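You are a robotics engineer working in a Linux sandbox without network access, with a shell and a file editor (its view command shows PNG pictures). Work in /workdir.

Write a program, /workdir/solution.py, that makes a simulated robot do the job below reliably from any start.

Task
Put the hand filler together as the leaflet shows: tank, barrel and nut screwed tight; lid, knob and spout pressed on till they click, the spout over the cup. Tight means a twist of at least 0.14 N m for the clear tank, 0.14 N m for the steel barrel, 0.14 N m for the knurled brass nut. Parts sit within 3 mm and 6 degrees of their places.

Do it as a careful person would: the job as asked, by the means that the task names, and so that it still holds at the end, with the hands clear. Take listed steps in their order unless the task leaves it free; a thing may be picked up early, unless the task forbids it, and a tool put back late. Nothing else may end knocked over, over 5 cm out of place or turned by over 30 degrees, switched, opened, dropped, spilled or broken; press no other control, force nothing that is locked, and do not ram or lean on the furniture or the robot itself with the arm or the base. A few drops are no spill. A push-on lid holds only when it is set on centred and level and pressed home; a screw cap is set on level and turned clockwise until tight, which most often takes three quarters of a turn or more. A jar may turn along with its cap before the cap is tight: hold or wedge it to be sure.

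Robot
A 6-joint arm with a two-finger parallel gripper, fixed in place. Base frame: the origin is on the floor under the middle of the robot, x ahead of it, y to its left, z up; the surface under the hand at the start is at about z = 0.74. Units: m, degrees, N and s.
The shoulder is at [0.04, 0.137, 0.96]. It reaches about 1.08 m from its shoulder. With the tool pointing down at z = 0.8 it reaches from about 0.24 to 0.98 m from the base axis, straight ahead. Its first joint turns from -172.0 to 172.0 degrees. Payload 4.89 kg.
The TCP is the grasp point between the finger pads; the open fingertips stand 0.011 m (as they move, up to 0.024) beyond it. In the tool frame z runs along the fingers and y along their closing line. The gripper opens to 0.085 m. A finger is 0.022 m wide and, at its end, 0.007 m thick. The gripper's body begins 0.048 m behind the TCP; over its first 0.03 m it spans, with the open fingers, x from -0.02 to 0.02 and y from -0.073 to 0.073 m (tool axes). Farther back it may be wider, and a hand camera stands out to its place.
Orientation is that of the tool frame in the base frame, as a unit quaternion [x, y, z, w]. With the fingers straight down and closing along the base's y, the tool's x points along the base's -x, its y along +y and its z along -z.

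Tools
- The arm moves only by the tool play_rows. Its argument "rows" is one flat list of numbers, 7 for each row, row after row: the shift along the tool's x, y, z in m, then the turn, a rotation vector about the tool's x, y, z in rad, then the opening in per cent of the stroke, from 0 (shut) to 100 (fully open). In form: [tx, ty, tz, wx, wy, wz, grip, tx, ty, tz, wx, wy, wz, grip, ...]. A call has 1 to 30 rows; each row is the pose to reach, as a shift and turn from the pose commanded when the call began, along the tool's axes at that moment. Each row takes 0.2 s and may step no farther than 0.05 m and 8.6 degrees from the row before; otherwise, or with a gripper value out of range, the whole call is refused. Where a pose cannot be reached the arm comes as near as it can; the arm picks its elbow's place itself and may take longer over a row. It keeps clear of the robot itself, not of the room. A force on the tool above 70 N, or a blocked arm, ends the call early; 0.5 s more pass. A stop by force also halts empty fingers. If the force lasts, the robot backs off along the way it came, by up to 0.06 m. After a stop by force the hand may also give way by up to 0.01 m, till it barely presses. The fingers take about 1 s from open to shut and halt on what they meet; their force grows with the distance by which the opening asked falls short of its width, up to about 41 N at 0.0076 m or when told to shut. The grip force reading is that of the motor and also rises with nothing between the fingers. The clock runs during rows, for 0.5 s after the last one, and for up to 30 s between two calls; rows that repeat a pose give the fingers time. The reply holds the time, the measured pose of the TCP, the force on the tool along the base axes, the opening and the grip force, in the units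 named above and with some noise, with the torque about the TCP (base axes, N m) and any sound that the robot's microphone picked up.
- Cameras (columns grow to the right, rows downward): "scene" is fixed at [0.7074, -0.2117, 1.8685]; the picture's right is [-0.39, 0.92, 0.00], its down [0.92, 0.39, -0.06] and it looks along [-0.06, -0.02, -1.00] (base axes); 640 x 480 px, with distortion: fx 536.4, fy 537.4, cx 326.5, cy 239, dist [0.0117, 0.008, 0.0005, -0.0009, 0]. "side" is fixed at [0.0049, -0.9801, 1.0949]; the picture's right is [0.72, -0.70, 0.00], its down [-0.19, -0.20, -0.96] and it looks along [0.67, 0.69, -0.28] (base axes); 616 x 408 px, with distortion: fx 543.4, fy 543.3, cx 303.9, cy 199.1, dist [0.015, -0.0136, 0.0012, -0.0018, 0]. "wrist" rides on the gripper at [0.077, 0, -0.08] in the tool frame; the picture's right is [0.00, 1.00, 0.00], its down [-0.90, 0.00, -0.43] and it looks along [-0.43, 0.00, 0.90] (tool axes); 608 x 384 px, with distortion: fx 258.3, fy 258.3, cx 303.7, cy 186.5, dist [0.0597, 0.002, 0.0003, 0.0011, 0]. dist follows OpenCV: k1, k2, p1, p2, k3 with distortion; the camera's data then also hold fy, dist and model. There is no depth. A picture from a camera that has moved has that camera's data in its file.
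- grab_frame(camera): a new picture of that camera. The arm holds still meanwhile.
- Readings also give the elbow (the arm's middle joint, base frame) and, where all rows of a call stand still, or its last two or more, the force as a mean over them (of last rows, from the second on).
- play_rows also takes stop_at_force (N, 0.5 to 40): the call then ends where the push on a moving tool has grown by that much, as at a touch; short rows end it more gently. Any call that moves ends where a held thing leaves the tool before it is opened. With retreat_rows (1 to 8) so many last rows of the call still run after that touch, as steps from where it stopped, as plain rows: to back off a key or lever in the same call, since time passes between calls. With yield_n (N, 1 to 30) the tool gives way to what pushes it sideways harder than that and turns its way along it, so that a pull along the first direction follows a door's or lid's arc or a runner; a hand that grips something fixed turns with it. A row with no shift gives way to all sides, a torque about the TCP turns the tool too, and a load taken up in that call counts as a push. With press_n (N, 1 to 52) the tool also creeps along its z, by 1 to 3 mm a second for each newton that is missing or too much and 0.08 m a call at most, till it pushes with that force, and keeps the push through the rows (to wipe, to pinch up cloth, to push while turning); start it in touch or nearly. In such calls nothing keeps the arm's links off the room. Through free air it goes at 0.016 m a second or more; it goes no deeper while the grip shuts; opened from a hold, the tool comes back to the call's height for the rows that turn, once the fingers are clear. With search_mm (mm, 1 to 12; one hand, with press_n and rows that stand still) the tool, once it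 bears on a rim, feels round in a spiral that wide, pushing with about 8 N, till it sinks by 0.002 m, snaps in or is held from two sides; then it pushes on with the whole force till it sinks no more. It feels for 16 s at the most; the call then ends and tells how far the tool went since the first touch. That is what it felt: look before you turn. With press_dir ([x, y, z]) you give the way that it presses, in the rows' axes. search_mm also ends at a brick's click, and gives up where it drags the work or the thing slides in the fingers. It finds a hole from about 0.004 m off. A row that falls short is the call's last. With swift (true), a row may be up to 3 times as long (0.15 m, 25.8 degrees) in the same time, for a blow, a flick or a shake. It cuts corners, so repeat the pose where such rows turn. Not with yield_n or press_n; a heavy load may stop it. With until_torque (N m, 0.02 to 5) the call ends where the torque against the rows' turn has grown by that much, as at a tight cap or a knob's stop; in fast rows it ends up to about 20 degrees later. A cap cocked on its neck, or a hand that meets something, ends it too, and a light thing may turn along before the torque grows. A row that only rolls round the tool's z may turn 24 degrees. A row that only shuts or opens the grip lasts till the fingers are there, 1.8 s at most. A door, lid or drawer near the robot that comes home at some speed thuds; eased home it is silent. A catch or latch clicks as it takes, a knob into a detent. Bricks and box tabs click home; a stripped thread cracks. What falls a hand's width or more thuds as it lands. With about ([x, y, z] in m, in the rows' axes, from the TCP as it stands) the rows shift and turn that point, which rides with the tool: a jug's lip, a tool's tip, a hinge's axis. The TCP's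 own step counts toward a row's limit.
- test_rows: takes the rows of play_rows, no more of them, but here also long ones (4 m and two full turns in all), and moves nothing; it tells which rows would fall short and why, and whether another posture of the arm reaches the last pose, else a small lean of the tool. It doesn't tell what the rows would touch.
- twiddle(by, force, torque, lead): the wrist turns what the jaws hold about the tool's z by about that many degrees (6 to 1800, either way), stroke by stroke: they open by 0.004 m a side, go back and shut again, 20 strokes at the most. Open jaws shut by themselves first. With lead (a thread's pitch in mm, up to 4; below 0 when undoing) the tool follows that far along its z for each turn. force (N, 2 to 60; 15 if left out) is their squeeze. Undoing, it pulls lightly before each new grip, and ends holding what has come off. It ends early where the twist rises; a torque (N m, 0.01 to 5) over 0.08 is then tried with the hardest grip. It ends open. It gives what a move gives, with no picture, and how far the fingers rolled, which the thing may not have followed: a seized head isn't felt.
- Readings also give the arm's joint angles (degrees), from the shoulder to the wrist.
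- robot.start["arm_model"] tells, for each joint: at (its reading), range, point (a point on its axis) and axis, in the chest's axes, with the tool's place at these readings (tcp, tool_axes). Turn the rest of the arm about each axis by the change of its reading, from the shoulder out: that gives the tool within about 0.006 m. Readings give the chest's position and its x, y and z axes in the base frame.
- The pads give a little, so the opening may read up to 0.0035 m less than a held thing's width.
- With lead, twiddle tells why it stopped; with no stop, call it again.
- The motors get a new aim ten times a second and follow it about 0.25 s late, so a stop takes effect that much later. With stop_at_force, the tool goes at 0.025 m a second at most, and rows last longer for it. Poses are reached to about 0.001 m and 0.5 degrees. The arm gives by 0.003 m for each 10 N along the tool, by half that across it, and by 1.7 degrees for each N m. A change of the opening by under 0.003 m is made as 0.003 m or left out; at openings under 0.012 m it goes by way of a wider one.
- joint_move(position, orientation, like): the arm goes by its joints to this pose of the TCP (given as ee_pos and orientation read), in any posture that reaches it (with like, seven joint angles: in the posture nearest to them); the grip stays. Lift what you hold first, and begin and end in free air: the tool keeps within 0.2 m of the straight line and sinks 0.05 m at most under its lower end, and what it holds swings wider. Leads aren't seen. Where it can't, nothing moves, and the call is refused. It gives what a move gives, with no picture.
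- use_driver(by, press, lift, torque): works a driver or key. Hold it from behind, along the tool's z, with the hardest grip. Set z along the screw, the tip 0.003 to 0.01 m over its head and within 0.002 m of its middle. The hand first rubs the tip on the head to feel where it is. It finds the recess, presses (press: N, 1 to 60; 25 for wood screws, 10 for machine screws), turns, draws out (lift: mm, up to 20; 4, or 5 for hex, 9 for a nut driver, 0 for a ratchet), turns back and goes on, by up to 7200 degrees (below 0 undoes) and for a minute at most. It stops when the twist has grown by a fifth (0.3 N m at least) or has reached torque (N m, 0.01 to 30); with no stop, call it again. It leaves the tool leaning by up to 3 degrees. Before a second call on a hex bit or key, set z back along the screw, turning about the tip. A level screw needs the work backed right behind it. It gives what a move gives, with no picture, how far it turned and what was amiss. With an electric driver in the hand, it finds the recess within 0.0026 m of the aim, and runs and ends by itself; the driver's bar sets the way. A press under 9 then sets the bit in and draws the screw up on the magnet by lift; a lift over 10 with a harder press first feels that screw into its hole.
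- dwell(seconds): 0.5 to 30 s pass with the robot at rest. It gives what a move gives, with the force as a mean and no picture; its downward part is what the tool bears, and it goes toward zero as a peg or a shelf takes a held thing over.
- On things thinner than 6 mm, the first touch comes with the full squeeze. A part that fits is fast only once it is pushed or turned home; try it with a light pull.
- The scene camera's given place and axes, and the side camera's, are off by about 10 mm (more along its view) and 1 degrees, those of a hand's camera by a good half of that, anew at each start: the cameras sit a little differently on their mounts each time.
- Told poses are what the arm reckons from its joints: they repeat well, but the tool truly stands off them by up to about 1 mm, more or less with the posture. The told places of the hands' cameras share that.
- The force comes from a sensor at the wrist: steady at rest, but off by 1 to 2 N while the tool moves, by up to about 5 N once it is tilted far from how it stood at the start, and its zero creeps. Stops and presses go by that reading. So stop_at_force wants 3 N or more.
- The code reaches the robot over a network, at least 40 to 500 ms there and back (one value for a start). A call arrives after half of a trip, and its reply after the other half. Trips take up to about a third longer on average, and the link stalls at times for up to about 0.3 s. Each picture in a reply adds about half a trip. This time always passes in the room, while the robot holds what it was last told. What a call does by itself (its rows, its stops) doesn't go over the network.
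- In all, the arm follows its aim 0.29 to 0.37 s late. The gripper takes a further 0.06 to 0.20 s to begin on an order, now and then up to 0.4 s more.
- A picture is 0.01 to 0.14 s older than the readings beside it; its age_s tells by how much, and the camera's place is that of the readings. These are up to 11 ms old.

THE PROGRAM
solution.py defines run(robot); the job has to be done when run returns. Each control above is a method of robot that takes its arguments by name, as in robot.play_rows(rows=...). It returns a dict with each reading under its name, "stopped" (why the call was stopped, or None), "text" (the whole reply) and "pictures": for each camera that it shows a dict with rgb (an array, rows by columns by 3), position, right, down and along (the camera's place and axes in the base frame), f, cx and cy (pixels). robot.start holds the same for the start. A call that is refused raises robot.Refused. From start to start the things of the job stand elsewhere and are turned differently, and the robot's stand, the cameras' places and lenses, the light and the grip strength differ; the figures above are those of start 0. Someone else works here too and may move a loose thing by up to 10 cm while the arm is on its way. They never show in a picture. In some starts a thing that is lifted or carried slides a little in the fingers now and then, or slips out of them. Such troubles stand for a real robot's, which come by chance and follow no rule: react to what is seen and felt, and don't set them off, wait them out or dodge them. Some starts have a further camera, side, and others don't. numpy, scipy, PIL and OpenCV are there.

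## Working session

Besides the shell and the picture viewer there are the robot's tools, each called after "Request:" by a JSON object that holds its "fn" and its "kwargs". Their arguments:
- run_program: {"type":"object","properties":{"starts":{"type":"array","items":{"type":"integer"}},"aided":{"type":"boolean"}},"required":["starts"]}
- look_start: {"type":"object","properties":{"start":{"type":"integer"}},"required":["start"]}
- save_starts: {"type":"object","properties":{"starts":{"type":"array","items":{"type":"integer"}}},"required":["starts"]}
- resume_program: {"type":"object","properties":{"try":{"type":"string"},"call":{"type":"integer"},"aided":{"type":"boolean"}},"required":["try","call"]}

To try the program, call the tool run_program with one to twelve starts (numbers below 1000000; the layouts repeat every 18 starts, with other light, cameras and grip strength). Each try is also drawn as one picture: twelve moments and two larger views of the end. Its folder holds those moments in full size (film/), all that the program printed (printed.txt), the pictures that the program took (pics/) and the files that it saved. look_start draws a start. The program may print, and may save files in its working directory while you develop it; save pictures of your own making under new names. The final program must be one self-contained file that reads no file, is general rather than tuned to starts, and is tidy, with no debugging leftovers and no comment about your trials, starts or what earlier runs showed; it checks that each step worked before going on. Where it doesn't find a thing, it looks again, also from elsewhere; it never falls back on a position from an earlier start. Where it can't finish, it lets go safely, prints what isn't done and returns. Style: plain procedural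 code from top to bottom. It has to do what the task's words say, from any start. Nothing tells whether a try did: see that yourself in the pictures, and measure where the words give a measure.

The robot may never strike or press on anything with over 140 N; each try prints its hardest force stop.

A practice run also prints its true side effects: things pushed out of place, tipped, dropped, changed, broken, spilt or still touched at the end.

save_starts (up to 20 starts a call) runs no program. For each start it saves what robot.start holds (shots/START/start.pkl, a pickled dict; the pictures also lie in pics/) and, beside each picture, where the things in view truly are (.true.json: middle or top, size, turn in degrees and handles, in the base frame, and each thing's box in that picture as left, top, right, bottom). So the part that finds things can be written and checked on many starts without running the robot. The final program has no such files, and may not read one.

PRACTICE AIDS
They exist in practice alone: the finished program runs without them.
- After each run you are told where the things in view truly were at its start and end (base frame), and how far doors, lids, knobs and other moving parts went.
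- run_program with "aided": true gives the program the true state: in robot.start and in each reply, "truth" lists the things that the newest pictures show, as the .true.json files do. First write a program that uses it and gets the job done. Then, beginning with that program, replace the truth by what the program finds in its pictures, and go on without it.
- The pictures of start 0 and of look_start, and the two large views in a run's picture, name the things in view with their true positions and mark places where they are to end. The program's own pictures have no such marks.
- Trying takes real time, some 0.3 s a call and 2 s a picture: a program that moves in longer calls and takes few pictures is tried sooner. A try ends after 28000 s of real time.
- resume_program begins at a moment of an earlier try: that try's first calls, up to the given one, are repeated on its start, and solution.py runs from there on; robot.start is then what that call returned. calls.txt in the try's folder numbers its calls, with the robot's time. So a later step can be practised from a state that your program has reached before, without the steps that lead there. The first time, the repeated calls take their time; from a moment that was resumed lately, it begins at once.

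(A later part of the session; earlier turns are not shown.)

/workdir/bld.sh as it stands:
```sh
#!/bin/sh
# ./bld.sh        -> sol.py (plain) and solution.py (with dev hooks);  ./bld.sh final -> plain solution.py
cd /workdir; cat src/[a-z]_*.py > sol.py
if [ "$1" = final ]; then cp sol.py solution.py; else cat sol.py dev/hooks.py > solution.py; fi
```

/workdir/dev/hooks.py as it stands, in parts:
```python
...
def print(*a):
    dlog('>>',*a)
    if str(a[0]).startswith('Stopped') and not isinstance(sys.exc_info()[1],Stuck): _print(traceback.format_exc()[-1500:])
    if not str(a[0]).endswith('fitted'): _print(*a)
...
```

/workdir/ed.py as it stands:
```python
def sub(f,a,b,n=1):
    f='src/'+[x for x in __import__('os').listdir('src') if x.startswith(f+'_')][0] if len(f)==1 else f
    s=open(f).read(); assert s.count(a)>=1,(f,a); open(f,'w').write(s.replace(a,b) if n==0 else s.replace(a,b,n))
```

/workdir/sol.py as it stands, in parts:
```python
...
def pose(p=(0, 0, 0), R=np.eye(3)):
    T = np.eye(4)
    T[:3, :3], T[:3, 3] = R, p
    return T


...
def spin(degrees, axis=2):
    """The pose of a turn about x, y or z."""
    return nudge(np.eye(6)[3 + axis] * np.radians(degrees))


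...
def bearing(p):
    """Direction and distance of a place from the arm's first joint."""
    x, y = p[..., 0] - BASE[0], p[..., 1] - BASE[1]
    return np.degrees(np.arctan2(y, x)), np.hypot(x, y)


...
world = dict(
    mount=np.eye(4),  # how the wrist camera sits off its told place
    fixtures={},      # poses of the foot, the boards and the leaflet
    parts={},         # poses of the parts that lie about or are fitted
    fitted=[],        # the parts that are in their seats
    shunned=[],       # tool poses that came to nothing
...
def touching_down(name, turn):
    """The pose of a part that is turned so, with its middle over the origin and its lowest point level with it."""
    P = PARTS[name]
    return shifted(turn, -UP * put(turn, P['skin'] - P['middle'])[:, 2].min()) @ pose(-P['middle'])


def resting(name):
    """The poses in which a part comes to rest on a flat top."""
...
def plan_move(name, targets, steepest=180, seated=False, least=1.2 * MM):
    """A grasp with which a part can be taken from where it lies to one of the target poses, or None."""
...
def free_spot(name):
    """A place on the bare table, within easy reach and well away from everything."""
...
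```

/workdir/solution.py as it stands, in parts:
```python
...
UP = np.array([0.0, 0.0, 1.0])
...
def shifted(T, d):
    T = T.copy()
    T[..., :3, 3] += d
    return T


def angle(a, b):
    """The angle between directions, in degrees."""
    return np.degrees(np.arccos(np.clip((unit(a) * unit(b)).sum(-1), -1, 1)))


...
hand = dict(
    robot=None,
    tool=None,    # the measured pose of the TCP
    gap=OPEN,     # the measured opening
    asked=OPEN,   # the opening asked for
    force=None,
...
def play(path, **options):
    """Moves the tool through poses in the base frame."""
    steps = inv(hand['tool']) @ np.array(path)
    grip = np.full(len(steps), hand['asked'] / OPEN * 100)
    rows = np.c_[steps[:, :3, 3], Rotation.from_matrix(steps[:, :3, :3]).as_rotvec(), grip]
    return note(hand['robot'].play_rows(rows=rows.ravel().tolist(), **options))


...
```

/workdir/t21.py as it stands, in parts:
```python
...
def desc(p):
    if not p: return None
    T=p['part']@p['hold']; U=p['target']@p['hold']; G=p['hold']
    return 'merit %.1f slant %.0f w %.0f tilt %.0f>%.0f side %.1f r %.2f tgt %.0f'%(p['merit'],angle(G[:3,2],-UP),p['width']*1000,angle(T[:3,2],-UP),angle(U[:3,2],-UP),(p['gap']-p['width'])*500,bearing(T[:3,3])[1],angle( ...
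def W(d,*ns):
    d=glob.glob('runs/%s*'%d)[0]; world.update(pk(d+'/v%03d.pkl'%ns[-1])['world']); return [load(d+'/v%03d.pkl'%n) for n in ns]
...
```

Request:
{"fn": "run_program", "kwargs": {"starts": [10,39,44], "aided": true}}

```text
start 10: the program ran to its end; ended at 1516 s after 524 calls; force stops 0; side effects: none; picture: runs/037_start10/film.png
truly, at the start (base frame, m): filler foot middle [0.584, -0.194, 0.766], turned 5.0 degrees; yellow valve middle [0.516, 0.084, 0.755], turned -40.0 degrees; blue valve middle [0.507, -0.572, 0.755], turned -2.0 degrees; green strainer middle [0.739, 0.085, 0.776], turned 16.0 degrees; brass spring middle [0.756, -0.61, 0.765], turned -58.0 degrees; piston middle [0.724, -0.479, 0.789], turned -92.0 degrees; red stop ring middle [0.64, -0.62, 0.746], turned -48.0 degrees; orange drip cup middle [0.649, 0.008, 0.764], turned -126.0 degrees; clear tank middle [0.715, 0.156, 0.788], turned -94.0 degrees; black tank lid middle [0.588, 0.105, 0.759], turned -62.0 degrees; steel barrel middle [0.741, -0.434, 0.763], turned -176.0 degrees; knurled brass nut middle [0.474, -0.372, 0.748], turned -153.0 degrees; black palm knob middle [0.562, -0.52, 0.757], turned 113.0 degrees; white spout middle [0.695, -0.558, 0.768], turned -92.0 degrees; filler fittings board middle [0.639, -0.475, 0.755], turned -92.0 degrees
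truly, at the end (base frame, m): filler foot middle [0.584, -0.193, 0.766], turned 5.0 degrees; yellow valve middle [0.509, -0.172, 0.792], turned -76.0 degrees; blue valve middle [0.654, -0.16, 0.792], turned 33.0 degrees; green strainer middle [0.511, -0.171, 0.836], turned -10.0 degrees; brass spring middle [0.583, -0.166, 0.811], turned -41.0 degrees; piston middle [0.582, -0.165, 0.867], turned -76.0 degrees; red stop ring middle [0.582, -0.166, 0.871], turned 22.0 degrees; orange drip cup middle [0.659, -0.222, 0.765], turned -178.0 degrees; clear tank middle [0.51, -0.172, 0.825], turned 46.0 degrees; black tank lid middle [0.51, -0.172, 0.873], turned -99.0 degrees; steel barrel middle [0.582, -0.166, 0.821], turned -73.0 degrees; knurled brass nut middle [0.582, -0.166, 0.857], turned 22.0 degrees; black palm knob middle [0.582, -0.165, 0.907], turned 141.0 degrees; white spout middle [0.657, -0.185, 0.805], turned 8.0 degrees; filler fittings board middle [0.639, -0.475, 0.755], turned -92.0 degrees; hand filler leaflet middle [0.917, -0.157, 0.873], turned -91.0 degrees
FAULT foot tank
tank: the foot is not where it was
FAULT room spring
FAULT nopress lid
FAULT foot ring
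ring: the foot is not where it was
FAULT nopress knob
FAULT room cup
cup: there is no way to take the cup
FAULT spout yaw
The hand filler is together.
END calls 524 clock 1516.0 cpu 256 fitted 13

start 39: the program ran to its end; ended at 1903 s after 624 calls; force stops 0; side effects: none; picture: runs/037_start39/film.png
truly, at the start (base frame, m): filler foot middle [0.384, 0.563, 0.766], turned 107.0 degrees; yellow valve middle [0.098, 0.443, 0.753], turned -80.0 degrees; blue valve middle [0.565, 0.413, 0.749], turned 75.0 degrees; green strainer middle [0.055, 0.633, 0.776], turned -67.0 degrees; brass spring middle [0.562, 0.581, 0.761], turned -114.0 degrees; piston middle [0.673, 0.677, 0.789], turned -2.0 degrees; red stop ring middle [0.825, 0.659, 0.746], turned -35.0 degrees; orange drip cup middle [-0.031, 0.594, 0.764], turned -97.0 degrees; clear tank middle [0.022, 0.741, 0.766], turned -99.0 degrees; black tank lid middle [-0.001, 0.516, 0.759], turned 41.0 degrees; steel barrel middle [0.623, 0.698, 0.763], turned -73.0 degrees; knurled brass nut middle [0.65, 0.488, 0.754], turned 113.0 degrees; black palm knob middle [0.558, 0.34, 0.751], turned -38.0 degrees; white spout middle [0.755, 0.593, 0.756], turned -105.0 degrees
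truly, at the end (base frame, m): filler foot middle [0.383, 0.563, 0.766], turned 106.0 degrees; yellow valve middle [0.377, 0.486, 0.792], turned -98.0 degrees; blue valve middle [0.336, 0.625, 0.792], turned 111.0 degrees; green strainer middle [0.376, 0.486, 0.836], turned -102.0 degrees; brass spring middle [0.356, 0.555, 0.811], turned -92.0 degrees; piston middle [0.357, 0.555, 0.867], turned 10.0 degrees; red stop ring middle [0.357, 0.555, 0.871], turned -24.0 degrees; orange drip cup middle [0.395, 0.642, 0.765], turned -135.0 degrees; clear tank middle [0.377, 0.486, 0.825], turned -120.0 degrees; black tank lid middle [0.377, 0.486, 0.873], turned -1.0 degrees; steel barrel middle [0.357, 0.555, 0.821], turned 6.0 degrees; knurled brass nut middle [0.357, 0.555, 0.857], turned -65.0 degrees; black palm knob middle [0.357, 0.555, 0.907], turned -12.0 degrees; white spout middle [0.361, 0.631, 0.805], turned 106.0 degrees; hand filler leaflet middle [0.354, 0.861, 0.873], turned -1.0 degrees; filler fittings board middle [0.671, 0.592, 0.755], turned -2.0 degrees
barrel: the barrel left the fingers
FAULT foot tank
tank: the foot is not where it was
FAULT room spring
spring: there is no way to take the spring
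FAULT nopress lid
FAULT foot ring
ring: the foot is not where it was
FAULT nopress knob
FAULT room cup
cup: there is no way to take the cup
FAULT spout yaw
The hand filler is together.
END calls 624 clock 1902.9 cpu 259 fitted 13

start 44: the program ran to its end; ended at 1554 s after 516 calls; force stops 0; side effects: none; picture: runs/037_start44/film.png
truly, at the start (base frame, m): filler foot middle [0.575, -0.184, 0.766], turned -159.0 degrees; yellow valve middle [0.506, 0.164, 0.755], turned -125.0 degrees; blue valve middle [0.545, -0.379, 0.749], turned -27.0 degrees; green strainer middle [0.693, 0.066, 0.776], turned 148.0 degrees; brass spring middle [0.569, -0.536, 0.761], turned 90.0 degrees; piston middle [0.718, -0.525, 0.789], turned -90.0 degrees; red stop ring middle [0.603, -0.672, 0.746], turned 82.0 degrees; orange drip cup middle [0.584, 0.084, 0.764], turned 157.0 degrees; clear tank middle [0.732, 0.372, 0.766], turned -107.0 degrees; black tank lid middle [0.586, 0.165, 0.759], turned -67.0 degrees; steel barrel middle [0.634, -0.507, 0.762], turned 165.0 degrees; knurled brass nut middle [0.429, -0.41, 0.748], turned -38.0 degrees; black palm knob middle [0.476, -0.577, 0.751], turned -92.0 degrees; white spout middle [0.747, -0.442, 0.756], turned -87.0 degrees
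truly, at the end (base frame, m): filler foot middle [0.575, -0.184, 0.766], turned -159.0 degrees; yellow valve middle [0.652, -0.185, 0.792], turned -157.0 degrees; blue valve middle [0.518, -0.235, 0.792], turned 26.0 degrees; green strainer middle [0.653, -0.185, 0.836], turned 127.0 degrees; brass spring middle [0.586, -0.21, 0.811], turned 101.0 degrees; piston middle [0.585, -0.21, 0.867], turned -82.0 degrees; red stop ring middle [0.585, -0.21, 0.871], turned 137.0 degrees; orange drip cup middle [0.496, -0.177, 0.765], turned 125.0 degrees; clear tank middle [0.652, -0.185, 0.825], turned 145.0 degrees; black tank lid middle [0.652, -0.185, 0.873], turned -90.0 degrees; steel barrel middle [0.585, -0.21, 0.821], turned 136.0 degrees; knurled brass nut middle [0.585, -0.21, 0.857], turned 170.0 degrees; black palm knob middle [0.585, -0.21, 0.907], turned -127.0 degrees; white spout middle [0.509, -0.212, 0.805], turned -159.0 degrees; filler parts board middle [0.62, 0.084, 0.749], turned -88.0 degrees; filler fittings board middle [0.633, -0.525, 0.755], turned -90.0 degrees
FAULT foot tank
tank: the foot is not where it was
FAULT room spring
spring: there is no way to take the spring
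FAULT nopress lid
FAULT foot ring
ring: the foot is not where it was
FAULT nopress knob
FAULT room cup
cup: there is no way to take the cup
FAULT spout yaw
The hand filler is together.
END calls 516 clock 1553.7 cpu 241 fitted 13
```

```bash
cd /workdir && for s in 10 39 44; do echo == $s; awk '/fit_part (lid|knob|spout)/{p=1} /fit_part (nut|cup)/{p=0} p' runs/037_start$s/log.txt | grep -v -E "check |prelook|plan_fitting|pick ->|aim_at" | cut -c1-140; done
```

```text
== 10
 277   861  fit_part lid
 281   873   study -> lid 0.34 err [-0.  -0.2  1. ] lean 0/0 v82 
 292   895   ~ play_rows stopped in row 7: touch  F [ 0.7 -1.3  0.7] gap 15.7   
 292   895   lower -> left 5.3 F [ 0.7 -1.3  0.7] 
 292   895   >> FAULT nopress lid
 298   908   study -> lid 0.34 err [ 0.7  0.5 -0.6] lean 0/0 v86 
 298   908   locate -> off seat [0.7 0.5 0.8] 
 298   908   press_from_above lid
 300   919    ~ play_rows stopped in row 13: touch  F [-0.1 -1.5  0.3] gap 0.0   
 300   919    lower -> left 5.0 F [-0.1 -1.5  0.3] 
 305   926    ~ play_rows  ['heard: snap'] F [-1.5  0.5 12.4] gap 0.0   
 307   928    press_home -> True F [-0.7 -0.6  5.1] 
 312   936   study -> lid 0.45 err [ 1.2  0.2 -0.4] lean 1/0 v88 
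 312   936   locate -> off seat [0.8 0.2 0.5] 
 312   936  >> lid: fitted
 398  1235  fit_part knob
 402  1247   study -> knob 0.42 err [ 0.9 -0.5  0.5] lean 1/0 v114 
 413  1275   ~ play_rows stopped in row 11: touch  F [ 0.1 -2.1  0.9] gap 33.3   
 413  1275   lower -> left 4.4 F [ 0.1 -2.1  0.9] 
 413  1275   >> FAULT nopress knob
 419  1287   study -> knob 0.40 err [ 0.1 -1.  -1.1] lean 0/0 v118 
 419  1287   locate -> off seat [ 0.2 -1.3  1.5] 
 419  1287   press_from_above knob
 421  1297    ~ play_rows stopped in row 13: touch  F [ 0.3 -2.2  1.3] gap 0.0   
 421  1297    lower -> left 4.4 F [ 0.3 -2.2  1.3] 
 428  1307    ~ play_rows  ['heard: snap'] F [-0.3 -1.6 16.9] gap 0.0   
 430  1310    press_home -> True F [ 0.  -2.1  7.4] 
 435  1320   study -> knob 0.42 err [ 0.6 -0.3  0.8] lean 0/0 v120 
 435  1320   locate -> off seat [0.9 0.7 2.1] 
 435  1320  >> knob: fitted
 460  1377  fit_part spout
 464  1390   study -> spout 0.37 err [-0.3 -1.   0.9] lean 0/0 v130 
 464  1390   >> FAULT spout yaw
 475  1415   ~ play_rows stopped in row 8: touch  F [ 3.  -0.4 -1.5] gap 29.4   
 475  1415   lower -> left 14.6 F [ 3.  -0.4 -1.5] 
 476  1418   ~ play_rows   F [1.8 0.1 1.9] gap 29.4   z 828.4
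 486  1432   ~ play_rows  ['heard: snap'] F [-4.7  1.1 19.2] gap 29.4   
 488  1435   press_home -> True F [-1.  -0.7  7.1] 
 497  1454   study -> spout 0.20 err [ 0.2 -0.2  0.3] lean 0/0 v134 
 497  1454   study -> spout 0.20 err [ 0.9 -1.7 -0.3] lean 1/0 v134 
 497  1454   locate -> off seat [0.  0.4 0. ] (8s)
 503  1473   ~ play_rows  ['heard: pop'] F [ 0.8 -0.8  0.1] gap 30.1   
 508  1480   ~ play_rows  ['heard: snap'] F [-2.4 -0.1 14.4] gap 30.1   
 510  1482   press_home -> True F [0.3 0.4 5.5] 
 518  1497   study -> spout 0.28 err [ 1.   0.3 -0.6] lean 0/0 v137 
 518  1497   locate -> off seat [ 0.5  0.7 -0.1] 
 518  1497  >> spout: fitted
== 39
 313   994  fit_part lid
 317  1008   study -> cup 0.43 err [0.2 0.2 1.6] lean 0/0 v89 
 317  1008   study -> lid 0.37 err [0.3 1.1 0.6] lean 0/0 v89 
 328  1036   ~ play_rows stopped in row 7: touch  F [1.9 1.2 0.1] gap 15.9   
 328  1036   lower -> left 5.5 F [1.9 1.2 0.1] 
 328  1036   >> FAULT nopress lid
 335  1050   study -> lid 0.41 err [-0.7  0.4  0.4] lean 1/0 v93 
 335  1050   locate -> off seat [-0.2  0.1  1.8] 
 335  1050   press_from_above lid
 337  1059    ~ play_rows stopped in row 14: touch  F [1.2 0.9 0.1] gap 0.0   
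 337  1059    lower -> left 3.9 F [1.2 0.9 0.1] 
 342  1067    ~ play_rows  ['heard: snap'] F [-0.8 -1.2 10.7] gap 0.0   
 344  1070    press_home -> True F [ 0.8 -0.3  4.4] 
 350  1083   study -> lid 0.42 err [-0.1  0.4  0.3] lean 1/0 v95 
 350  1083   locate -> off seat [-0.8  0.   0.5] 
 350  1083  >> lid: fitted
 447  1434  fit_part knob
 452  1450   study -> knob 0.41 err [-0.1  0.4 -0.3] lean 0/0 v124 
 463  1479   ~ play_rows stopped in row 11: touch  F [1.4 0.  1.2] gap 34.0   
 463  1479   lower -> left 4.2 F [1.4 0.  1.2] 
 463  1479   >> FAULT nopress knob
 469  1491   study -> knob 0.40 err [-0.3  0.3 -1. ] lean 0/0 v128 
 469  1491   locate -> off seat [-0.7 -0.1  1.5] 
 469  1491   press_from_above knob
 471  1499    ~ play_rows stopped in row 14: touch  F [ 0.6 -0.2  1.1] gap 0.0   
 471  1499    lower -> left 4.1 F [ 0.6 -0.2  1.1] 
 478  1511    ~ play_rows  ['heard: snap'] F [ 0.5 -1.3 15.2] gap 0.0   
 480  1514    press_home -> True F [ 0.6 -0.4  6.8] 
 485  1527   study -> knob 0.41 err [-0.4  0.2  0.3] lean 0/0 v130 
 485  1527   locate -> off seat [-0.9 -0.3  0.3] 
 485  1527  >> knob: fitted
 548  1711  fit_part spout
 552  1722   study -> spout 0.29 err [0.  0.2 1.8] lean 90/90 v147 
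 552  1722   plan_standing -> merit -6.5 slant 55 tilt 35>55 side 7.5 tipz 14.2 r 0.93 tgt lean 0 
 562  1752   ~ play_rows stopped in row 6: touch  F [ 2.6 -0.4 -2. ] gap 29.6   
 562  1752   lower -> left 6.1 F [ 2.6 -0.4 -2. ] 
 569  1771   study -> spout 0.27 err [-0.4 -0.3  1.7] lean 0/0 v150 
 569  1771   >> FAULT spout yaw
 580  1805   ~ play_rows stopped in row 15: touch  F [1.3 0.6 0.8] gap 29.6   
 580  1805   lower -> left 4.1 F [1.3 0.6 0.8] 
 587  1816   ~ play_rows  ['heard: snap'] F [-1.5 -4.5 16.3] gap 29.6   
 589  1820   press_home -> True F [ 0.1 -1.5  7. ] 
 596  1834   study -> spout 0.39 err [-1.1  0.7 -0.3] lean 0/0 v154 
 596  1834   locate -> off seat [ 0.2 -0.1 -0. ] 
 602  1851   ~ play_rows  ['heard: pop'] F [5.  0.1 1.2] gap 29.6   
 608  1861   ~ play_rows  ['heard: snap'] F [ 1.7 -2.4 16.4] gap 29.6   
 610  1864   press_home -> True F [ 3.5 -0.8  7.9] 
 618  1882   study -> spout 0.40 err [ 0.1  0.6 -0. ] lean 0/0 v157 
 618  1882   locate -> off seat [0.1 0.2 0.4] 
 618  1882  >> spout: fitted
== 44
 259   832  fit_part lid
 263   846   study -> cup 0.49 err [1.2 0.8 0.7] lean 0/0 v77 
 263   846   study -> lid 0.33 err [ 0.9  1.  -0.4] lean 0/0 v77 
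 275   879   ~ play_rows stopped in row 8: touch  F [-0.5  0.   0.2] gap 16.0   
 275   879   lower -> left 4.4 F [-0.5  0.   0.2] 
 275   879   >> FAULT nopress lid
 282   897   study -> lid 0.43 err [ 0.3 -0.3  0.2] lean 0/0 v81 
 282   897   locate -> off seat [ 0.1 -0.4  1.4] 
 282   897   press_from_above lid
 284   904    ~ play_rows stopped in row 12: touch  F [-0.7  0.3 -0.2] gap 0.0   
 284   904    lower -> left 4.7 F [-0.7  0.3 -0.2] 
 289   912    ~ play_rows  ['heard: snap'] F [-3.   0.9 11.2] gap 0.0   
 291   915    press_home -> True F [-1.2  0.5  4.3] 
 296   924   study -> lid 0.40 err [ 1.3 -0.8  0.2] lean 0/0 v83 
 296   924   locate -> off seat [0.3 0.2 0.2] 
 296   924  >> lid: fitted
 378  1219  fit_part knob
 382  1232   study -> knob 0.42 err [ 0.4 -1.3 -0.2] lean 1/0 v109 
 393  1258   ~ play_rows stopped in row 11: touch  F [0.2 0.2 0.5] gap 34.0   
 393  1258   lower -> left 4.8 F [0.2 0.2 0.5] 
 393  1258   >> FAULT nopress knob
 400  1274   study -> knob 0.39 err [ 0.8 -1.1 -0.9] lean 0/0 v113 
 400  1274   locate -> off seat [ 0.1 -0.9  0.9] 
 400  1274   press_from_above knob
 402  1280    ~ play_rows stopped in row 13: touch  F [ 0.4 -0.1  1.1] gap 0.0   
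 402  1280    lower -> left 4.7 F [ 0.4 -0.1  1.1] 
 409  1291    ~ play_rows  ['heard: snap'] F [-0.5  0.4 15.7] gap 0.0   
 411  1293    press_home -> True F [0.4 0.  6.7] 
 417  1312   study -> knob 0.43 err [ 0.8 -0.7  0.1] lean 2/0 v115 
 417  1312   locate -> off seat [-0.1 -0.5  0.2] 
 417  1312  >> knob: fitted
 441  1365  fit_part spout
 445  1379   study -> spout 0.29 err [ 0.8 -1.2  2.2] lean 91/90 v125 
 445  1379   plan_standing -> merit -9.3 slant 55 tilt 36>55 side 7.5 tipz 16.7 r 0.80 tgt lean 0 
 456  1414   ~ play_rows stopped in row 8: touch  F [ 1.2 -1.1  0.7] gap 29.2   
 456  1414   lower -> left 5.6 F [ 1.2 -1.1  0.7] 
 463  1432   study -> spout 0.33 err [ 0.  -0.6  0.4] lean 0/0 v128 
 463  1432   >> FAULT spout yaw
 473  1454   ~ play_rows stopped in row 11: touch  F [-2.8 -0.8 -1.4] gap 29.6   
 473  1454   lower -> left 10.0 F [-2.8 -0.8 -1.4] 
 474  1457   ~ play_rows   F [-1.4  0.6  5.1] gap 29.6   z 825.0
 479  1465   ~ play_rows  ['heard: snap'] F [-6.2  2.1 18.3] gap 29.6   
 481  1468   press_home -> True F [-4.4  0.4  5.6] 
 490  1490   study -> spout 0.23 err [ 0.6 -1.7  0.1] lean 0/0 v132 
 490  1490   locate -> off seat [0.9 0.7 0. ] 
 497  1509   ~ play_rows  ['heard: pop'] F [-3.2 -0.5  2.9] gap 30.0   
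 501  1515   ~ play_rows  ['heard: snap'] F [-3.1  2.3 15.2] gap 30.0   
 503  1518   press_home -> True F [-4.7 -3.1  5.1] 
 511  1535   study -> spout 0.24 err [ 0.6 -1.  -0.4] lean 0/0 v135 
 511  1535   locate -> off seat [0.4 0.6 0.6] 
 511  1535  >> spout: fitted
```

```bash
cd /workdir && python - <<'E'
from ed import sub
sub('d','''    lean = max(angle(T[:3, 2], UP) / slack, 0 if P['round'] or any_way else angle(T[:3, 0], np.eye(3)[0]))
    return np.hypot(*off[:2]) < 0.003 and -0.003 < off[2] < above and lean < 6
''','''    aligned = P['round'] or any_way or angle(T[:3, 0], np.eye(3)[0]) < 4.5
    return np.hypot(*off[:2]) < 0.003 and -0.003 < off[2] < above and angle(T[:3, 2], UP) < 6 * slack and aligned
''')
sub('g','''        reply = play([shifted(hand['tool'], -UP * 0.0012)] * 3)
        if clicked or hand['force'][2] > hardest or start[2, 3] - hand['tool'][2, 3] > 0.008:
            break
        clicked = 'heard' in reply['text']
    clicked |= 'heard' in reply['text']
''','''        lines = play([shifted(hand['tool'], -UP * 0.0012)] * 3)['text'].splitlines()
        done = clicked or hand['force'][2] > hardest or start[2, 3] - hand['tool'][2, 3] > 0.008
        clicked |= any(line.startswith('heard') and ('snap' in line or 'click' in line) for line in lines)
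        if done:
            break
''')
E
./bld.sh; cat dev/scatter.py >> solution.py
```

```text
(no output)
```

Request:
{"fn": "run_program", "kwargs": {"starts": [36,37,41,43,47,50], "aided": true}}

```text
start 36: the program ran to its end; ended at 1864 s after 611 calls; force stops 0; side effects: none; picture: runs/038_start36/film.png
truly, at the start (base frame, m): filler foot middle [0.623, -0.283, 0.766], turned 134.0 degrees; yellow valve middle [0.535, 0.077, 0.749], turned 103.0 degrees; blue valve middle [0.597, -0.68, 0.755], turned 59.0 degrees; green strainer middle [0.771, -0.007, 0.776], turned -118.0 degrees; brass spring middle [0.835, -0.656, 0.765], turned 125.0 degrees; piston middle [0.782, -0.611, 0.789], turned -89.0 degrees; red stop ring middle [0.724, -0.499, 0.752], turned 24.0 degrees; orange drip cup middle [0.65, -0.05, 0.764], turned -21.0 degrees; clear tank middle [0.801, 0.116, 0.772], turned 137.0 degrees; black tank lid middle [0.652, 0.054, 0.759], turned -176.0 degrees; steel barrel middle [0.77, -0.575, 0.762], turned -69.0 degrees; knurled brass nut middle [0.499, -0.505, 0.748], turned 86.0 degrees; black palm knob middle [0.531, -0.721, 0.751], turned 30.0 degrees; white spout middle [0.687, -0.693, 0.756], turned -30.0 degrees
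truly, at the end (base frame, m): filler foot middle [0.623, -0.283, 0.766], turned 134.0 degrees; yellow valve middle [0.654, -0.355, 0.792], turned 21.0 degrees; blue valve middle [0.553, -0.252, 0.792], turned 70.0 degrees; green strainer middle [0.653, -0.354, 0.836], turned -139.0 degrees; brass spring middle [0.604, -0.303, 0.811], turned -5.0 degrees; piston middle [0.603, -0.303, 0.867], turned 69.0 degrees; red stop ring middle [0.603, -0.303, 0.871], turned 53.0 degrees; orange drip cup middle [0.598, -0.208, 0.765], turned 153.0 degrees; clear tank middle [0.653, -0.354, 0.825], turned 58.0 degrees; black tank lid middle [0.653, -0.354, 0.873], turned 150.0 degrees; steel barrel middle [0.603, -0.303, 0.821], turned 88.0 degrees; knurled brass nut middle [0.603, -0.303, 0.857], turned -30.0 degrees; black palm knob middle [0.603, -0.302, 0.907], turned -161.0 degrees; white spout middle [0.571, -0.233, 0.805], turned 136.0 degrees; filler parts board middle [0.696, 0.026, 0.749], turned -93.0 degrees; hand filler leaflet middle [0.956, -0.27, 0.873], turned -90.0 degrees
scattered piston [ 0.4 -0.5  0.7]
scattered spring [ 0.5 -0.4  0.7]
scattered yellow valve [ 0.4 -0.4  0.7]
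scattered knob [ 0.4 -0.6  0.7]
scattered cup [ 0.6 -0.4  0.7]
after scatter [('piston', 93), (np.str_('spring'), 0), (np.str_('yellow valve'), 90), (np.str_('knob'), 90), (np.str_('cup'), 180)]
The hand filler is together.
END calls 611 clock 1864.3 cpu 353 fitted 13

start 37: the program ran to its end; ended at 1609 s after 656 calls; force stops 0; side effects: none; picture: runs/038_start37/film.png
truly, at the start (base frame, m): filler foot middle [0.305, 0.541, 0.766], turned 73.0 degrees; yellow valve middle [0.073, 0.425, 0.749], turned 112.0 degrees; blue valve middle [0.579, 0.424, 0.749], turned 87.0 degrees; green strainer middle [0.073, 0.684, 0.776], turned -42.0 degrees; brass spring middle [0.632, 0.577, 0.761], turned -126.0 degrees; piston middle [0.625, 0.668, 0.789], turned 0.0 degrees; red stop ring middle [0.512, 0.536, 0.752], turned 88.0 degrees; orange drip cup middle [0.104, 0.582, 0.764], turned -122.0 degrees; clear tank middle [-0.011, 0.768, 0.766], turned -92.0 degrees; black tank lid middle [0.015, 0.555, 0.759], turned 74.0 degrees; steel barrel middle [0.691, 0.696, 0.762], turned 169.0 degrees; knurled brass nut middle [0.648, 0.499, 0.754], turned 135.0 degrees; black palm knob middle [0.681, 0.371, 0.751], turned -110.0 degrees; white spout middle [0.748, 0.795, 0.75], turned 54.0 degrees; filler parts board middle [0.015, 0.583, 0.749], turned 0.0 degrees
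truly, at the end (base frame, m): filler foot middle [0.305, 0.541, 0.766], turned 73.0 degrees; yellow valve middle [0.257, 0.48, 0.792], turned 146.0 degrees; blue valve middle [0.299, 0.618, 0.792], turned -58.0 degrees; green strainer middle [-0.198, 0.498, 0.754], turned -29.0 degrees; brass spring middle [0.279, 0.548, 0.811], turned -122.0 degrees; piston middle [0.628, 0.438, 0.755], turned 24.0 degrees; red stop ring middle [0.512, 0.536, 0.752], turned 88.0 degrees; orange drip cup middle [0.104, 0.582, 0.764], turned -122.0 degrees; clear tank middle [0.257, 0.48, 0.825], turned -138.0 degrees; black tank lid middle [0.562, 0.385, 0.753], turned 106.0 degrees; steel barrel middle [0.278, 0.549, 0.821], turned -131.0 degrees; knurled brass nut middle [0.648, 0.499, 0.754], turned 135.0 degrees; black palm knob middle [0.371, 0.399, 0.751], turned -8.0 degrees; white spout middle [0.748, 0.795, 0.75], turned 54.0 degrees; filler parts board middle [0.015, 0.583, 0.749], turned 0.0 degrees
scattered piston [0.6 0.4 0.7]
scattered lid [0.6 0.4 0.7]
scattered knob [0.3 0.4 0.7]
scattered yellow valve [0.5 0.3 0.7]
scattered strainer [-0.   0.6  0.7]
after scatter [('piston', 80), (np.str_('lid'), 0), (np.str_('knob'), 180), (np.str_('yellow valve'), 90), (np.str_('strainer'), 107)]
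Stopped: the strainer could not be fitted. Not done: strainer, piston, lid, nut, ring, knob, cup, spout
END calls 656 clock 1609.0 cpu 245 fitted 5

start 41: the program ran to its end; ended at 1847 s after 654 calls; force stops 0; side effects: none; picture: runs/038_start41/film.png
truly, at the start (base frame, m): filler foot middle [0.658, -0.262, 0.766], turned 174.0 degrees; yellow valve middle [0.531, 0.112, 0.755], turned 153.0 degrees; blue valve middle [0.513, -0.52, 0.755], turned 31.0 degrees; green strainer middle [0.688, 0.013, 0.776], turned -67.0 degrees; brass spring middle [0.612, -0.526, 0.761], turned -70.0 degrees; piston middle [0.718, -0.575, 0.789], turned -90.0 degrees; red stop ring middle [0.647, -0.661, 0.752], turned -11.0 degrees; orange drip cup middle [0.612, -0.066, 0.764], turned 144.0 degrees; clear tank middle [0.701, 0.111, 0.788], turned -87.0 degrees; black tank lid middle [0.602, 0.064, 0.759], turned -72.0 degrees; steel barrel middle [0.831, -0.527, 0.756], turned 3.0 degrees; knurled brass nut middle [0.525, -0.583, 0.754], turned 83.0 degrees; black palm knob middle [0.418, -0.444, 0.751], turned 107.0 degrees; white spout middle [0.748, -0.642, 0.756], turned -81.0 degrees
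truly, at the end (base frame, m): filler foot middle [0.658, -0.262, 0.766], turned 174.0 degrees; yellow valve middle [0.727, -0.297, 0.792], turned 115.0 degrees; blue valve middle [0.584, -0.283, 0.792], turned -12.0 degrees; green strainer middle [0.727, -0.297, 0.836], turned -94.0 degrees; brass spring middle [0.655, -0.289, 0.811], turned -7.0 degrees; piston middle [0.655, -0.29, 0.867], turned -17.0 degrees; red stop ring middle [0.655, -0.289, 0.871], turned 96.0 degrees; orange drip cup middle [0.59, -0.22, 0.765], turned 110.0 degrees; clear tank middle [0.727, -0.297, 0.825], turned 68.0 degrees; black tank lid middle [0.727, -0.297, 0.873], turned -12.0 degrees; steel barrel middle [0.655, -0.29, 0.821], turned -19.0 degrees; knurled brass nut middle [0.655, -0.29, 0.857], turned -52.0 degrees; black palm knob middle [0.655, -0.29, 0.907], turned 132.0 degrees; white spout middle [0.586, -0.257, 0.805], turned 175.0 degrees; filler parts board middle [0.634, 0.042, 0.749], turned -87.0 degrees; hand filler leaflet middle [0.909, -0.263, 0.873], turned -92.0 degrees
scattered piston [ 0.7 -0.1  0.7]
scattered lid [ 0.4 -0.4  0.7]
scattered ring [ 0.4 -0.3  0.7]
scattered spring [ 0.7 -0.6  0.7]
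scattered nut [ 0.6 -0.1  0.7]
after scatter [('piston', 93), (np.str_('lid'), 26), (np.str_('ring'), 180), (np.str_('spring'), 90), (np.str_('nut'), 20)]
The hand filler is together.
END calls 654 clock 1847.0 cpu 350 fitted 13

start 43: the program ran to its end; ended at 1115 s after 337 calls; force stops 0; side effects: none; picture: runs/038_start43/film.png
truly, at the start (base frame, m): filler foot middle [0.699, -0.339, 0.766], turned -8.0 degrees; yellow valve middle [0.597, -0.205, 0.749], turned 112.0 degrees; blue valve middle [0.574, -0.712, 0.755], turned 72.0 degrees; green strainer middle [0.666, -0.078, 0.776], turned -133.0 degrees; brass spring middle [0.741, -0.589, 0.755], turned -3.0 degrees; piston middle [0.741, -0.7, 0.789], turned -101.0 degrees; red stop ring middle [0.675, -0.652, 0.752], turned 9.0 degrees; orange drip cup middle [0.805, -0.212, 0.758], turned -2.0 degrees; clear tank middle [0.709, 0.074, 0.772], turned -106.0 degrees; black tank lid middle [0.622, 0.005, 0.759], turned 42.0 degrees; steel barrel middle [0.84, -0.683, 0.756], turned -110.0 degrees; knurled brass nut middle [0.562, -0.556, 0.755], turned 120.0 degrees; black palm knob middle [0.529, -0.754, 0.757], turned -159.0 degrees; white spout middle [0.625, -0.769, 0.758], turned -94.0 degrees; filler parts board middle [0.667, -0.027, 0.749], turned -85.0 degrees
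truly, at the end (base frame, m): filler foot middle [0.699, -0.339, 0.766], turned -8.0 degrees; yellow valve middle [0.632, -0.301, 0.792], turned -140.0 degrees; blue valve middle [0.775, -0.321, 0.792], turned 32.0 degrees; green strainer middle [0.666, -0.078, 0.776], turned -133.0 degrees; brass spring middle [0.741, -0.589, 0.755], turned -3.0 degrees; piston middle [0.63, -0.192, 0.748], turned 104.0 degrees; red stop ring middle [0.675, -0.652, 0.752], turned 9.0 degrees; orange drip cup middle [0.705, -0.245, 0.758], turned -46.0 degrees; clear tank middle [0.709, 0.074, 0.772], turned -65.0 degrees; black tank lid middle [0.449, -0.423, 0.753], turned 69.0 degrees; steel barrel middle [1.083, -0.645, 0.756], turned 179.0 degrees; knurled brass nut middle [0.564, -0.186, 0.748], turned 161.0 degrees; black palm knob middle [0.529, -0.754, 0.757], turned -159.0 degrees; white spout middle [0.625, -0.769, 0.758], turned -94.0 degrees; hand filler leaflet middle [0.983, -0.377, 0.873], turned -91.0 degrees; filler parts board middle [0.667, -0.027, 0.749], turned -85.0 degrees
scattered piston [ 0.6 -0.2  0.7]
scattered nut [ 0.6 -0.3  0.7]
scattered cup [ 0.6 -0.2  0.7]
scattered lid [ 0.4 -0.4  0.7]
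scatter blue valve the blue valve left the fingers
after scatter [('piston', 93), (np.str_('nut'), 180), (np.str_('cup'), 85), (np.str_('lid'), 0), (np.str_('blue valve'), 180)]
barrel: the barrel left the fingers
Stopped: the barrel was not found. Not done: barrel, tank, spring, strainer, piston, lid, nut, ring, knob, cup, spout
END calls 337 clock 1114.6 cpu 442 fitted 2

start 47: the program ran to its end; ended at 1580 s after 550 calls; force stops 0; side effects: none; picture: runs/038_start47/film.png
truly, at the start (base frame, m): filler foot middle [0.733, -0.309, 0.766], turned -92.0 degrees; yellow valve middle [0.583, -0.133, 0.755], turned -56.0 degrees; blue valve middle [0.61, -0.599, 0.755], turned -82.0 degrees; green strainer middle [0.744, -0.122, 0.776], turned 22.0 degrees; brass spring middle [0.696, -0.559, 0.761], turned -176.0 degrees; piston middle [0.786, -0.608, 0.789], turned -89.0 degrees; red stop ring middle [0.774, -0.551, 0.752], turned -177.0 degrees; orange drip cup middle [0.792, -0.023, 0.764], turned 87.0 degrees; clear tank middle [0.646, -0.112, 0.772], turned -113.0 degrees; black tank lid middle [0.657, 0.005, 0.759], turned 44.0 degrees; steel barrel middle [0.653, -0.593, 0.762], turned 99.0 degrees; knurled brass nut middle [0.498, -0.519, 0.748], turned 17.0 degrees; black palm knob middle [0.41, -0.568, 0.751], turned -30.0 degrees; white spout middle [0.679, -0.686, 0.756], turned 128.0 degrees; filler parts board middle [0.673, -0.017, 0.749], turned -91.0 degrees
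truly, at the end (base frame, m): filler foot middle [0.733, -0.309, 0.766], turned -92.0 degrees; yellow valve middle [0.763, -0.239, 0.792], turned -48.0 degrees; blue valve middle [0.759, -0.382, 0.792], turned -83.0 degrees; green strainer middle [0.763, -0.237, 0.836], turned 15.0 degrees; brass spring middle [0.761, -0.31, 0.811], turned -133.0 degrees; piston middle [0.761, -0.31, 0.867], turned -25.0 degrees; red stop ring middle [0.761, -0.31, 0.871], turned 129.0 degrees; orange drip cup middle [0.697, -0.38, 0.765], turned -177.0 degrees; clear tank middle [0.763, -0.238, 0.825], turned 14.0 degrees; black tank lid middle [0.763, -0.238, 0.873], turned 65.0 degrees; steel barrel middle [0.761, -0.31, 0.821], turned 161.0 degrees; knurled brass nut middle [0.761, -0.31, 0.857], turned -21.0 degrees; black palm knob middle [0.761, -0.31, 0.907], turned 16.0 degrees; white spout middle [0.734, -0.382, 0.805], turned -89.0 degrees; filler fittings board middle [0.701, -0.609, 0.755], turned -89.0 degrees; hand filler leaflet middle [0.983, -0.331, 0.873], turned -90.0 degrees
scattered piston [ 0.4 -0.4  0.7]
scattered cup [ 0.5 -0.6  0.7]
scattered nut [ 0.5 -0.3  0.7]
scattered lid [ 0.5 -0.3  0.7]
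scattered ring [ 0.6 -0.4  0.7]
after scatter [('piston', 93), (np.str_('cup'), 0), (np.str_('nut'), 0), (np.str_('lid'), 0), (np.str_('ring'), 180)]
barrel: the barrel left the fingers
knob: the knob left the fingers
The hand filler is together.
END calls 550 clock 1580.1 cpu 255 fitted 13

start 50: the program ran to its end; ended at 1897 s after 681 calls; force stops 0; side effects: none; picture: runs/038_start50/film.png
truly, at the start (base frame, m): filler foot middle [0.726, -0.274, 0.766], turned 179.0 degrees; yellow valve middle [0.608, -0.025, 0.755], turned 173.0 degrees; blue valve middle [0.617, -0.478, 0.753], turned 89.0 degrees; green strainer middle [0.792, -0.012, 0.776], turned -67.0 degrees; brass spring middle [0.783, -0.67, 0.761], turned -69.0 degrees; piston middle [0.827, -0.567, 0.789], turned -89.0 degrees; red stop ring middle [0.722, -0.518, 0.752], turned 178.0 degrees; orange drip cup middle [0.683, 0.041, 0.764], turned -119.0 degrees; clear tank middle [0.779, 0.101, 0.772], turned 66.0 degrees; black tank lid middle [0.701, 0.129, 0.759], turned 138.0 degrees; steel barrel middle [0.832, -0.455, 0.762], turned 82.0 degrees; knurled brass nut middle [0.657, -0.571, 0.754], turned -89.0 degrees; black palm knob middle [0.52, -0.425, 0.751], turned -133.0 degrees; white spout middle [0.693, -0.665, 0.756], turned -176.0 degrees; filler parts board middle [0.722, 0.045, 0.749], turned -108.0 degrees
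truly, at the end (base frame, m): filler foot middle [0.726, -0.274, 0.766], turned 179.0 degrees; yellow valve middle [0.797, -0.303, 0.792], turned 74.0 degrees; blue valve middle [0.654, -0.301, 0.792], turned 148.0 degrees; green strainer middle [0.797, -0.303, 0.836], turned -83.0 degrees; brass spring middle [0.725, -0.303, 0.811], turned -58.0 degrees; piston middle [0.725, -0.302, 0.867], turned 8.0 degrees; red stop ring middle [0.726, -0.302, 0.871], turned -151.0 degrees; orange drip cup middle [0.655, -0.239, 0.765], turned -155.0 degrees; clear tank middle [0.797, -0.304, 0.825], turned -124.0 degrees; black tank lid middle [0.797, -0.304, 0.873], turned -110.0 degrees; steel barrel middle [0.725, -0.302, 0.821], turned 173.0 degrees; knurled brass nut middle [0.725, -0.302, 0.857], turned 105.0 degrees; black palm knob middle [0.725, -0.302, 0.907], turned 67.0 degrees; white spout middle [0.654, -0.275, 0.805], turned 178.0 degrees; filler parts board middle [0.722, 0.045, 0.749], turned -108.0 degrees; filler fittings board middle [0.742, -0.569, 0.755], turned -89.0 degrees
scattered piston [ 0.6 -0.2  0.7]
scattered knob [ 0.4 -0.4  0.7]
scattered lid [ 0.6 -0.2  0.7]
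scattered ring [ 0.6 -0.4  0.7]
scattered blue valve [ 0.7 -0.1  0.7]
after scatter [('piston', 93), (np.str_('knob'), 180), (np.str_('lid'), 148), (np.str_('ring'), 0), (np.str_('blue valve'), 107)]
The hand filler is together.
END calls 681 clock 1896.8 cpu 413 fitted 13
```

```bash
cd /workdir; awk '/fit_part strainer/{p=1} p' runs/038_start37/log.txt | grep -v -E "check |prelook|aim_at|pick ->|~ play" | cut -c1-130 | head -42; echo ======; awk '/fit_part barrel/{p=1} p' runs/038_start43/log.txt | grep -v -E "check " | cut -c1-150 | head -30
```

```text
 320   932  fit_part strainer
 324   942   study -> strainer 0.20 err [ 0.2 -1.3  2. ] lean 107/107 v86 
 324   942   study -> strainer 0.26 err [ 1.2 -1.6  1.2] lean 108/107 v86 
 324   942   plan_fitting -> None 
 324   942   plan_standing -> merit 12.1 slant 110 tilt 2>3 side 7.5 tipz 37.4 r 0.56 tgt lean 107 
 333   964   lower -> left 7.7 F [ 0.5 -0.6  1.3] 
 340   976   study -> strainer 0.28 err [-0.7 -1.2  0.8] lean 108/107 v89 
 340   976   plan_fitting -> None 
 340   976   plan_standing -> merit 11.5 slant 110 tilt 2>3 side 7.5 tipz 37.4 r 0.56 tgt lean 107 
 350   998   lower -> left 6.3 F [ 0.3 -0.1  1.5] 
 357  1010   study -> strainer 0.27 err [-0.8 -0.6  0.4] lean 108/107 v92 
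 357  1010   plan_fitting -> None 
 357  1010   plan_standing -> merit 11.5 slant 110 tilt 2>3 side 7.5 tipz 37.4 r 0.56 tgt lean 107 
 367  1031   lower -> left 6.0 F [ 0.6 -0.3  0.8] 
 374  1043   study -> strainer 0.21 err [-0.4 -1.4  0.6] lean 108/107 v95 
 374  1043   study -> strainer 0.21 err [-0.4 -1.4  0.7] lean 108/107 v95 
 374  1043   plan_fitting -> None 
 374  1043   plan_standing -> merit 11.6 slant 110 tilt 2>3 side 7.5 tipz 37.4 r 0.56 tgt lean 107 
 384  1067   lower -> left 7.2 F [ 0.4 -0.1  1.5] 
 391  1078   study -> strainer 0.22 err [-0.1 -1.4  0.9] lean 108/107 v98 
 391  1078   plan_fitting -> None 
 391  1078   plan_standing -> merit 11.6 slant 110 tilt 2>3 side 7.5 tipz 37.4 r 0.56 tgt lean 107 
 401  1100   lower -> left 6.6 F [0.2 0.1 1.6] 
 408  1111   study -> strainer 0.25 err [-0.4 -0.1 -0.6] lean 108/107 v101 
 408  1111   plan_fitting -> None 
 408  1111   plan_standing -> merit 11.2 slant 110 tilt 2>3 side 7.5 tipz 37.4 r 0.56 tgt lean 107 
 417  1131   lower -> left 4.9 F [ 0.4 -0.3  1.7] 
 424  1143   study -> strainer 0.27 err [-0.4 -1.   0.9] lean 108/107 v104 
 424  1143   plan_fitting -> None 
 424  1143   plan_standing -> merit 11.6 slant 110 tilt 2>3 side 7.5 tipz 37.4 r 0.56 tgt lean 107 
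 434  1164   lower -> left 7.7 F [ 0.2 -0.5  1.9] 
 441  1176   study -> strainer 0.25 err [ 0.1 -1.   1. ] lean 108/107 v107 
 441  1176   plan_fitting -> None 
 441  1176   plan_standing -> merit 11.6 slant 110 tilt 2>3 side 7.5 tipz 37.4 r 0.56 tgt lean 107 
 451  1197   lower -> left 7.0 F [ 0.1 -0.1  1.6] 
 458  1209   study -> strainer 0.18 err [-0.1 -0.3  0.8] lean 109/107 v110 
 458  1209   study -> strainer 0.23 err [-0.4 -1.2  1.4] lean 108/107 v110 
 458  1209   plan_fitting -> None 
 458  1209   plan_standing -> merit 11.6 slant 110 tilt 2>3 side 7.5 tipz 37.4 r 0.55 tgt lean 107 
 468  1233   lower -> left 7.0 F [0.5 0.6 1.7] 
 475  1245   study -> strainer 0.25 err [-0.4 -1.2  1.7] lean 107/107 v113 
 475  1245   plan_fitting -> None 
======
 219   643  fit_part barrel
 224   660   study -> barrel 0.23 err [-1.9  0.5  1.6] lean 91/91 v70 
 224   660   plan_fitting -> None 
 224   660   plan_standing -> merit -0.2 slant 90 tilt 30>1 side 5.0 tipz 34.6 r 1.02 tgt lean 91 
 226   668   prelook 0.50 shift [ 0.2 -0.   0. ] err [-1.6  0.4  1.6] lean 91/91 v71
 230   677   pick -> gap 29.7 F [ 2.7  0.1 -0.7] 
 231   680   ~ play_rows stopped in row 10: the held thing left the tool  F [ 2.3 -0.2  2.8] gap 0.0   
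 231   680   >> barrel: the barrel left the fingers
 236   689   study -> spring 0.19 err [ 0.1 -0.2  0. ] lean 90/90 v73 
 236   689   study -> barrel 0.00 err [-303.8   -4.4    0.4] lean 91/91 v73 
 236   689   study -> barrel 0.04 err [-388.5 -123.7    1. ] lean 91/91 v73 
 236   689   study -> barrel 0.03 err [-352.9  -48.3   35.8] lean 64/91 v73 
 236   689   survey (0,)
 252   725    find_fixture -> parts board 0.50 err [-0.2 -0.1  0. ] 
 252   725    find_fixture -> fittings board 0.53  (7s)
 252   725    find_parts -> cup:2 lid:3 strainer:2 ring:2 nut:3 knob:3 spout:2 tank:5 barrel:3 piston:8 spring:2 (30s)
 256   766   study -> nut 0.44 err [ 0.1 -0.9  1.1] lean 179/180 v83 
 256   766   study -> barrel 0.06 err [-448.7  465.4   -0.6] lean 90/91 v83 
 256   766   study -> barrel 0.06 err [-458.5  466.9   22.7] lean 0/91 v83 
 256   766   study -> barrel 0.06 err [-422.3  355.    40. ] lean 90/91 v83 
 261   792   study -> barrel 0.06 err [-833.7  355.9    1.2] lean 94/91 v85 
 261   792   study -> barrel 0.08 err [-834.1  357.2    1.8] lean 92/91 v85 
 261   792   study -> barrel 0.03 err [-740.1  283.5   22.7] lean 179/91 v85 
 265   810   study -> nut 0.38 err [ 0.  -0.8  1.8] lean 180/180 v87 
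 265   810   study -> barrel 0.06 err [-456.6  464.2   -1.3] lean 95/91 v87 
 265   810   study -> barrel 0.05 err [-448.2  579.5   12. ] lean 91/91 v87 
 265   810   study -> barrel 0.05 err [-360.   355.1   43.4] lean 92/91 v87 
 269   831   study -> cup 0.22 err [ 0.6 -0.7  0.9] lean 85/85 v89 
 269   831   study -> barrel 0.06 err [-378.8  334.9   64.7] lean 180/91 v89 
 269   831   study -> barrel 0.06 err [-451.6  451.     1.3] lean 94/91 v89 
```

```bash
cd /workdir && cat > t31.py <<'E'
from t21 import *
W('038_start37',92)
n='strainer'; A=world['parts'][n]
print(A, bearing(A[:3,3]), 'axis az', np.degrees(np.arctan2(A[1,2],A[0,2]))-bearing(A[:3,3])[0])
spot=pose(free_spot(n)); print(spot[:3,3],bearing(spot[:3,3]))
up=np.array([spot@spin(y) for y in range(0,180,15)])
print(desc(plan_move(n,up,55)),desc(plan_move(n,up,55,least=0)))
for lean in (106,107,108,109):
  for rel in range(-180,180,30):
    T=spot@spin(bearing(spot[:3,3])[0]+rel)@touching_down(n,spin(lean,1))
    world['parts'][n]=T
    p=plan_move(n,up,55); print(lean,rel,desc(p))
  break
print([angle(t[:3,2],UP) for t in resting(n)])
E
OMP_NUM_THREADS=1 python t31.py
```

```text
[[-0.157  -0.8437 -0.5134 -0.1836]
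 [-0.2467  0.5368 -0.8068  0.5206]
 [ 0.9563  0.     -0.2924  0.7629]
 [ 0.      0.      0.      1.    ]] (np.float64(115.0745093588106), np.float64(0.5747533762559591)) axis az -237.5430963666435
[-0.1989  0.4966  0.74  ] (np.float64(117.53141299216709), np.float64(0.5600000000000002))
None None
106 -180 None
106 -150 merit -25.4 slant 55 w 12 tilt 52>55 side 3.0 r 0.54 tgt 0
106 -120 merit -18.3 slant 55 w 12 tilt 51>55 side 7.5 r 0.55 tgt 0
106 -90 merit -10.2 slant 45 w 12 tilt 61>45 side 7.5 r 0.56 tgt 0
106 -60 merit -9.9 slant 45 w 12 tilt 61>45 side 7.5 r 0.56 tgt 0
106 -30 merit -9.7 slant 45 w 12 tilt 61>45 side 7.5 r 0.57 tgt 0
106 0 None
106 30 None
106 60 None
106 90 None
106 120 None
106 150 None
[np.float64(0.0), np.float64(107.0), np.float64(180.0)]
```

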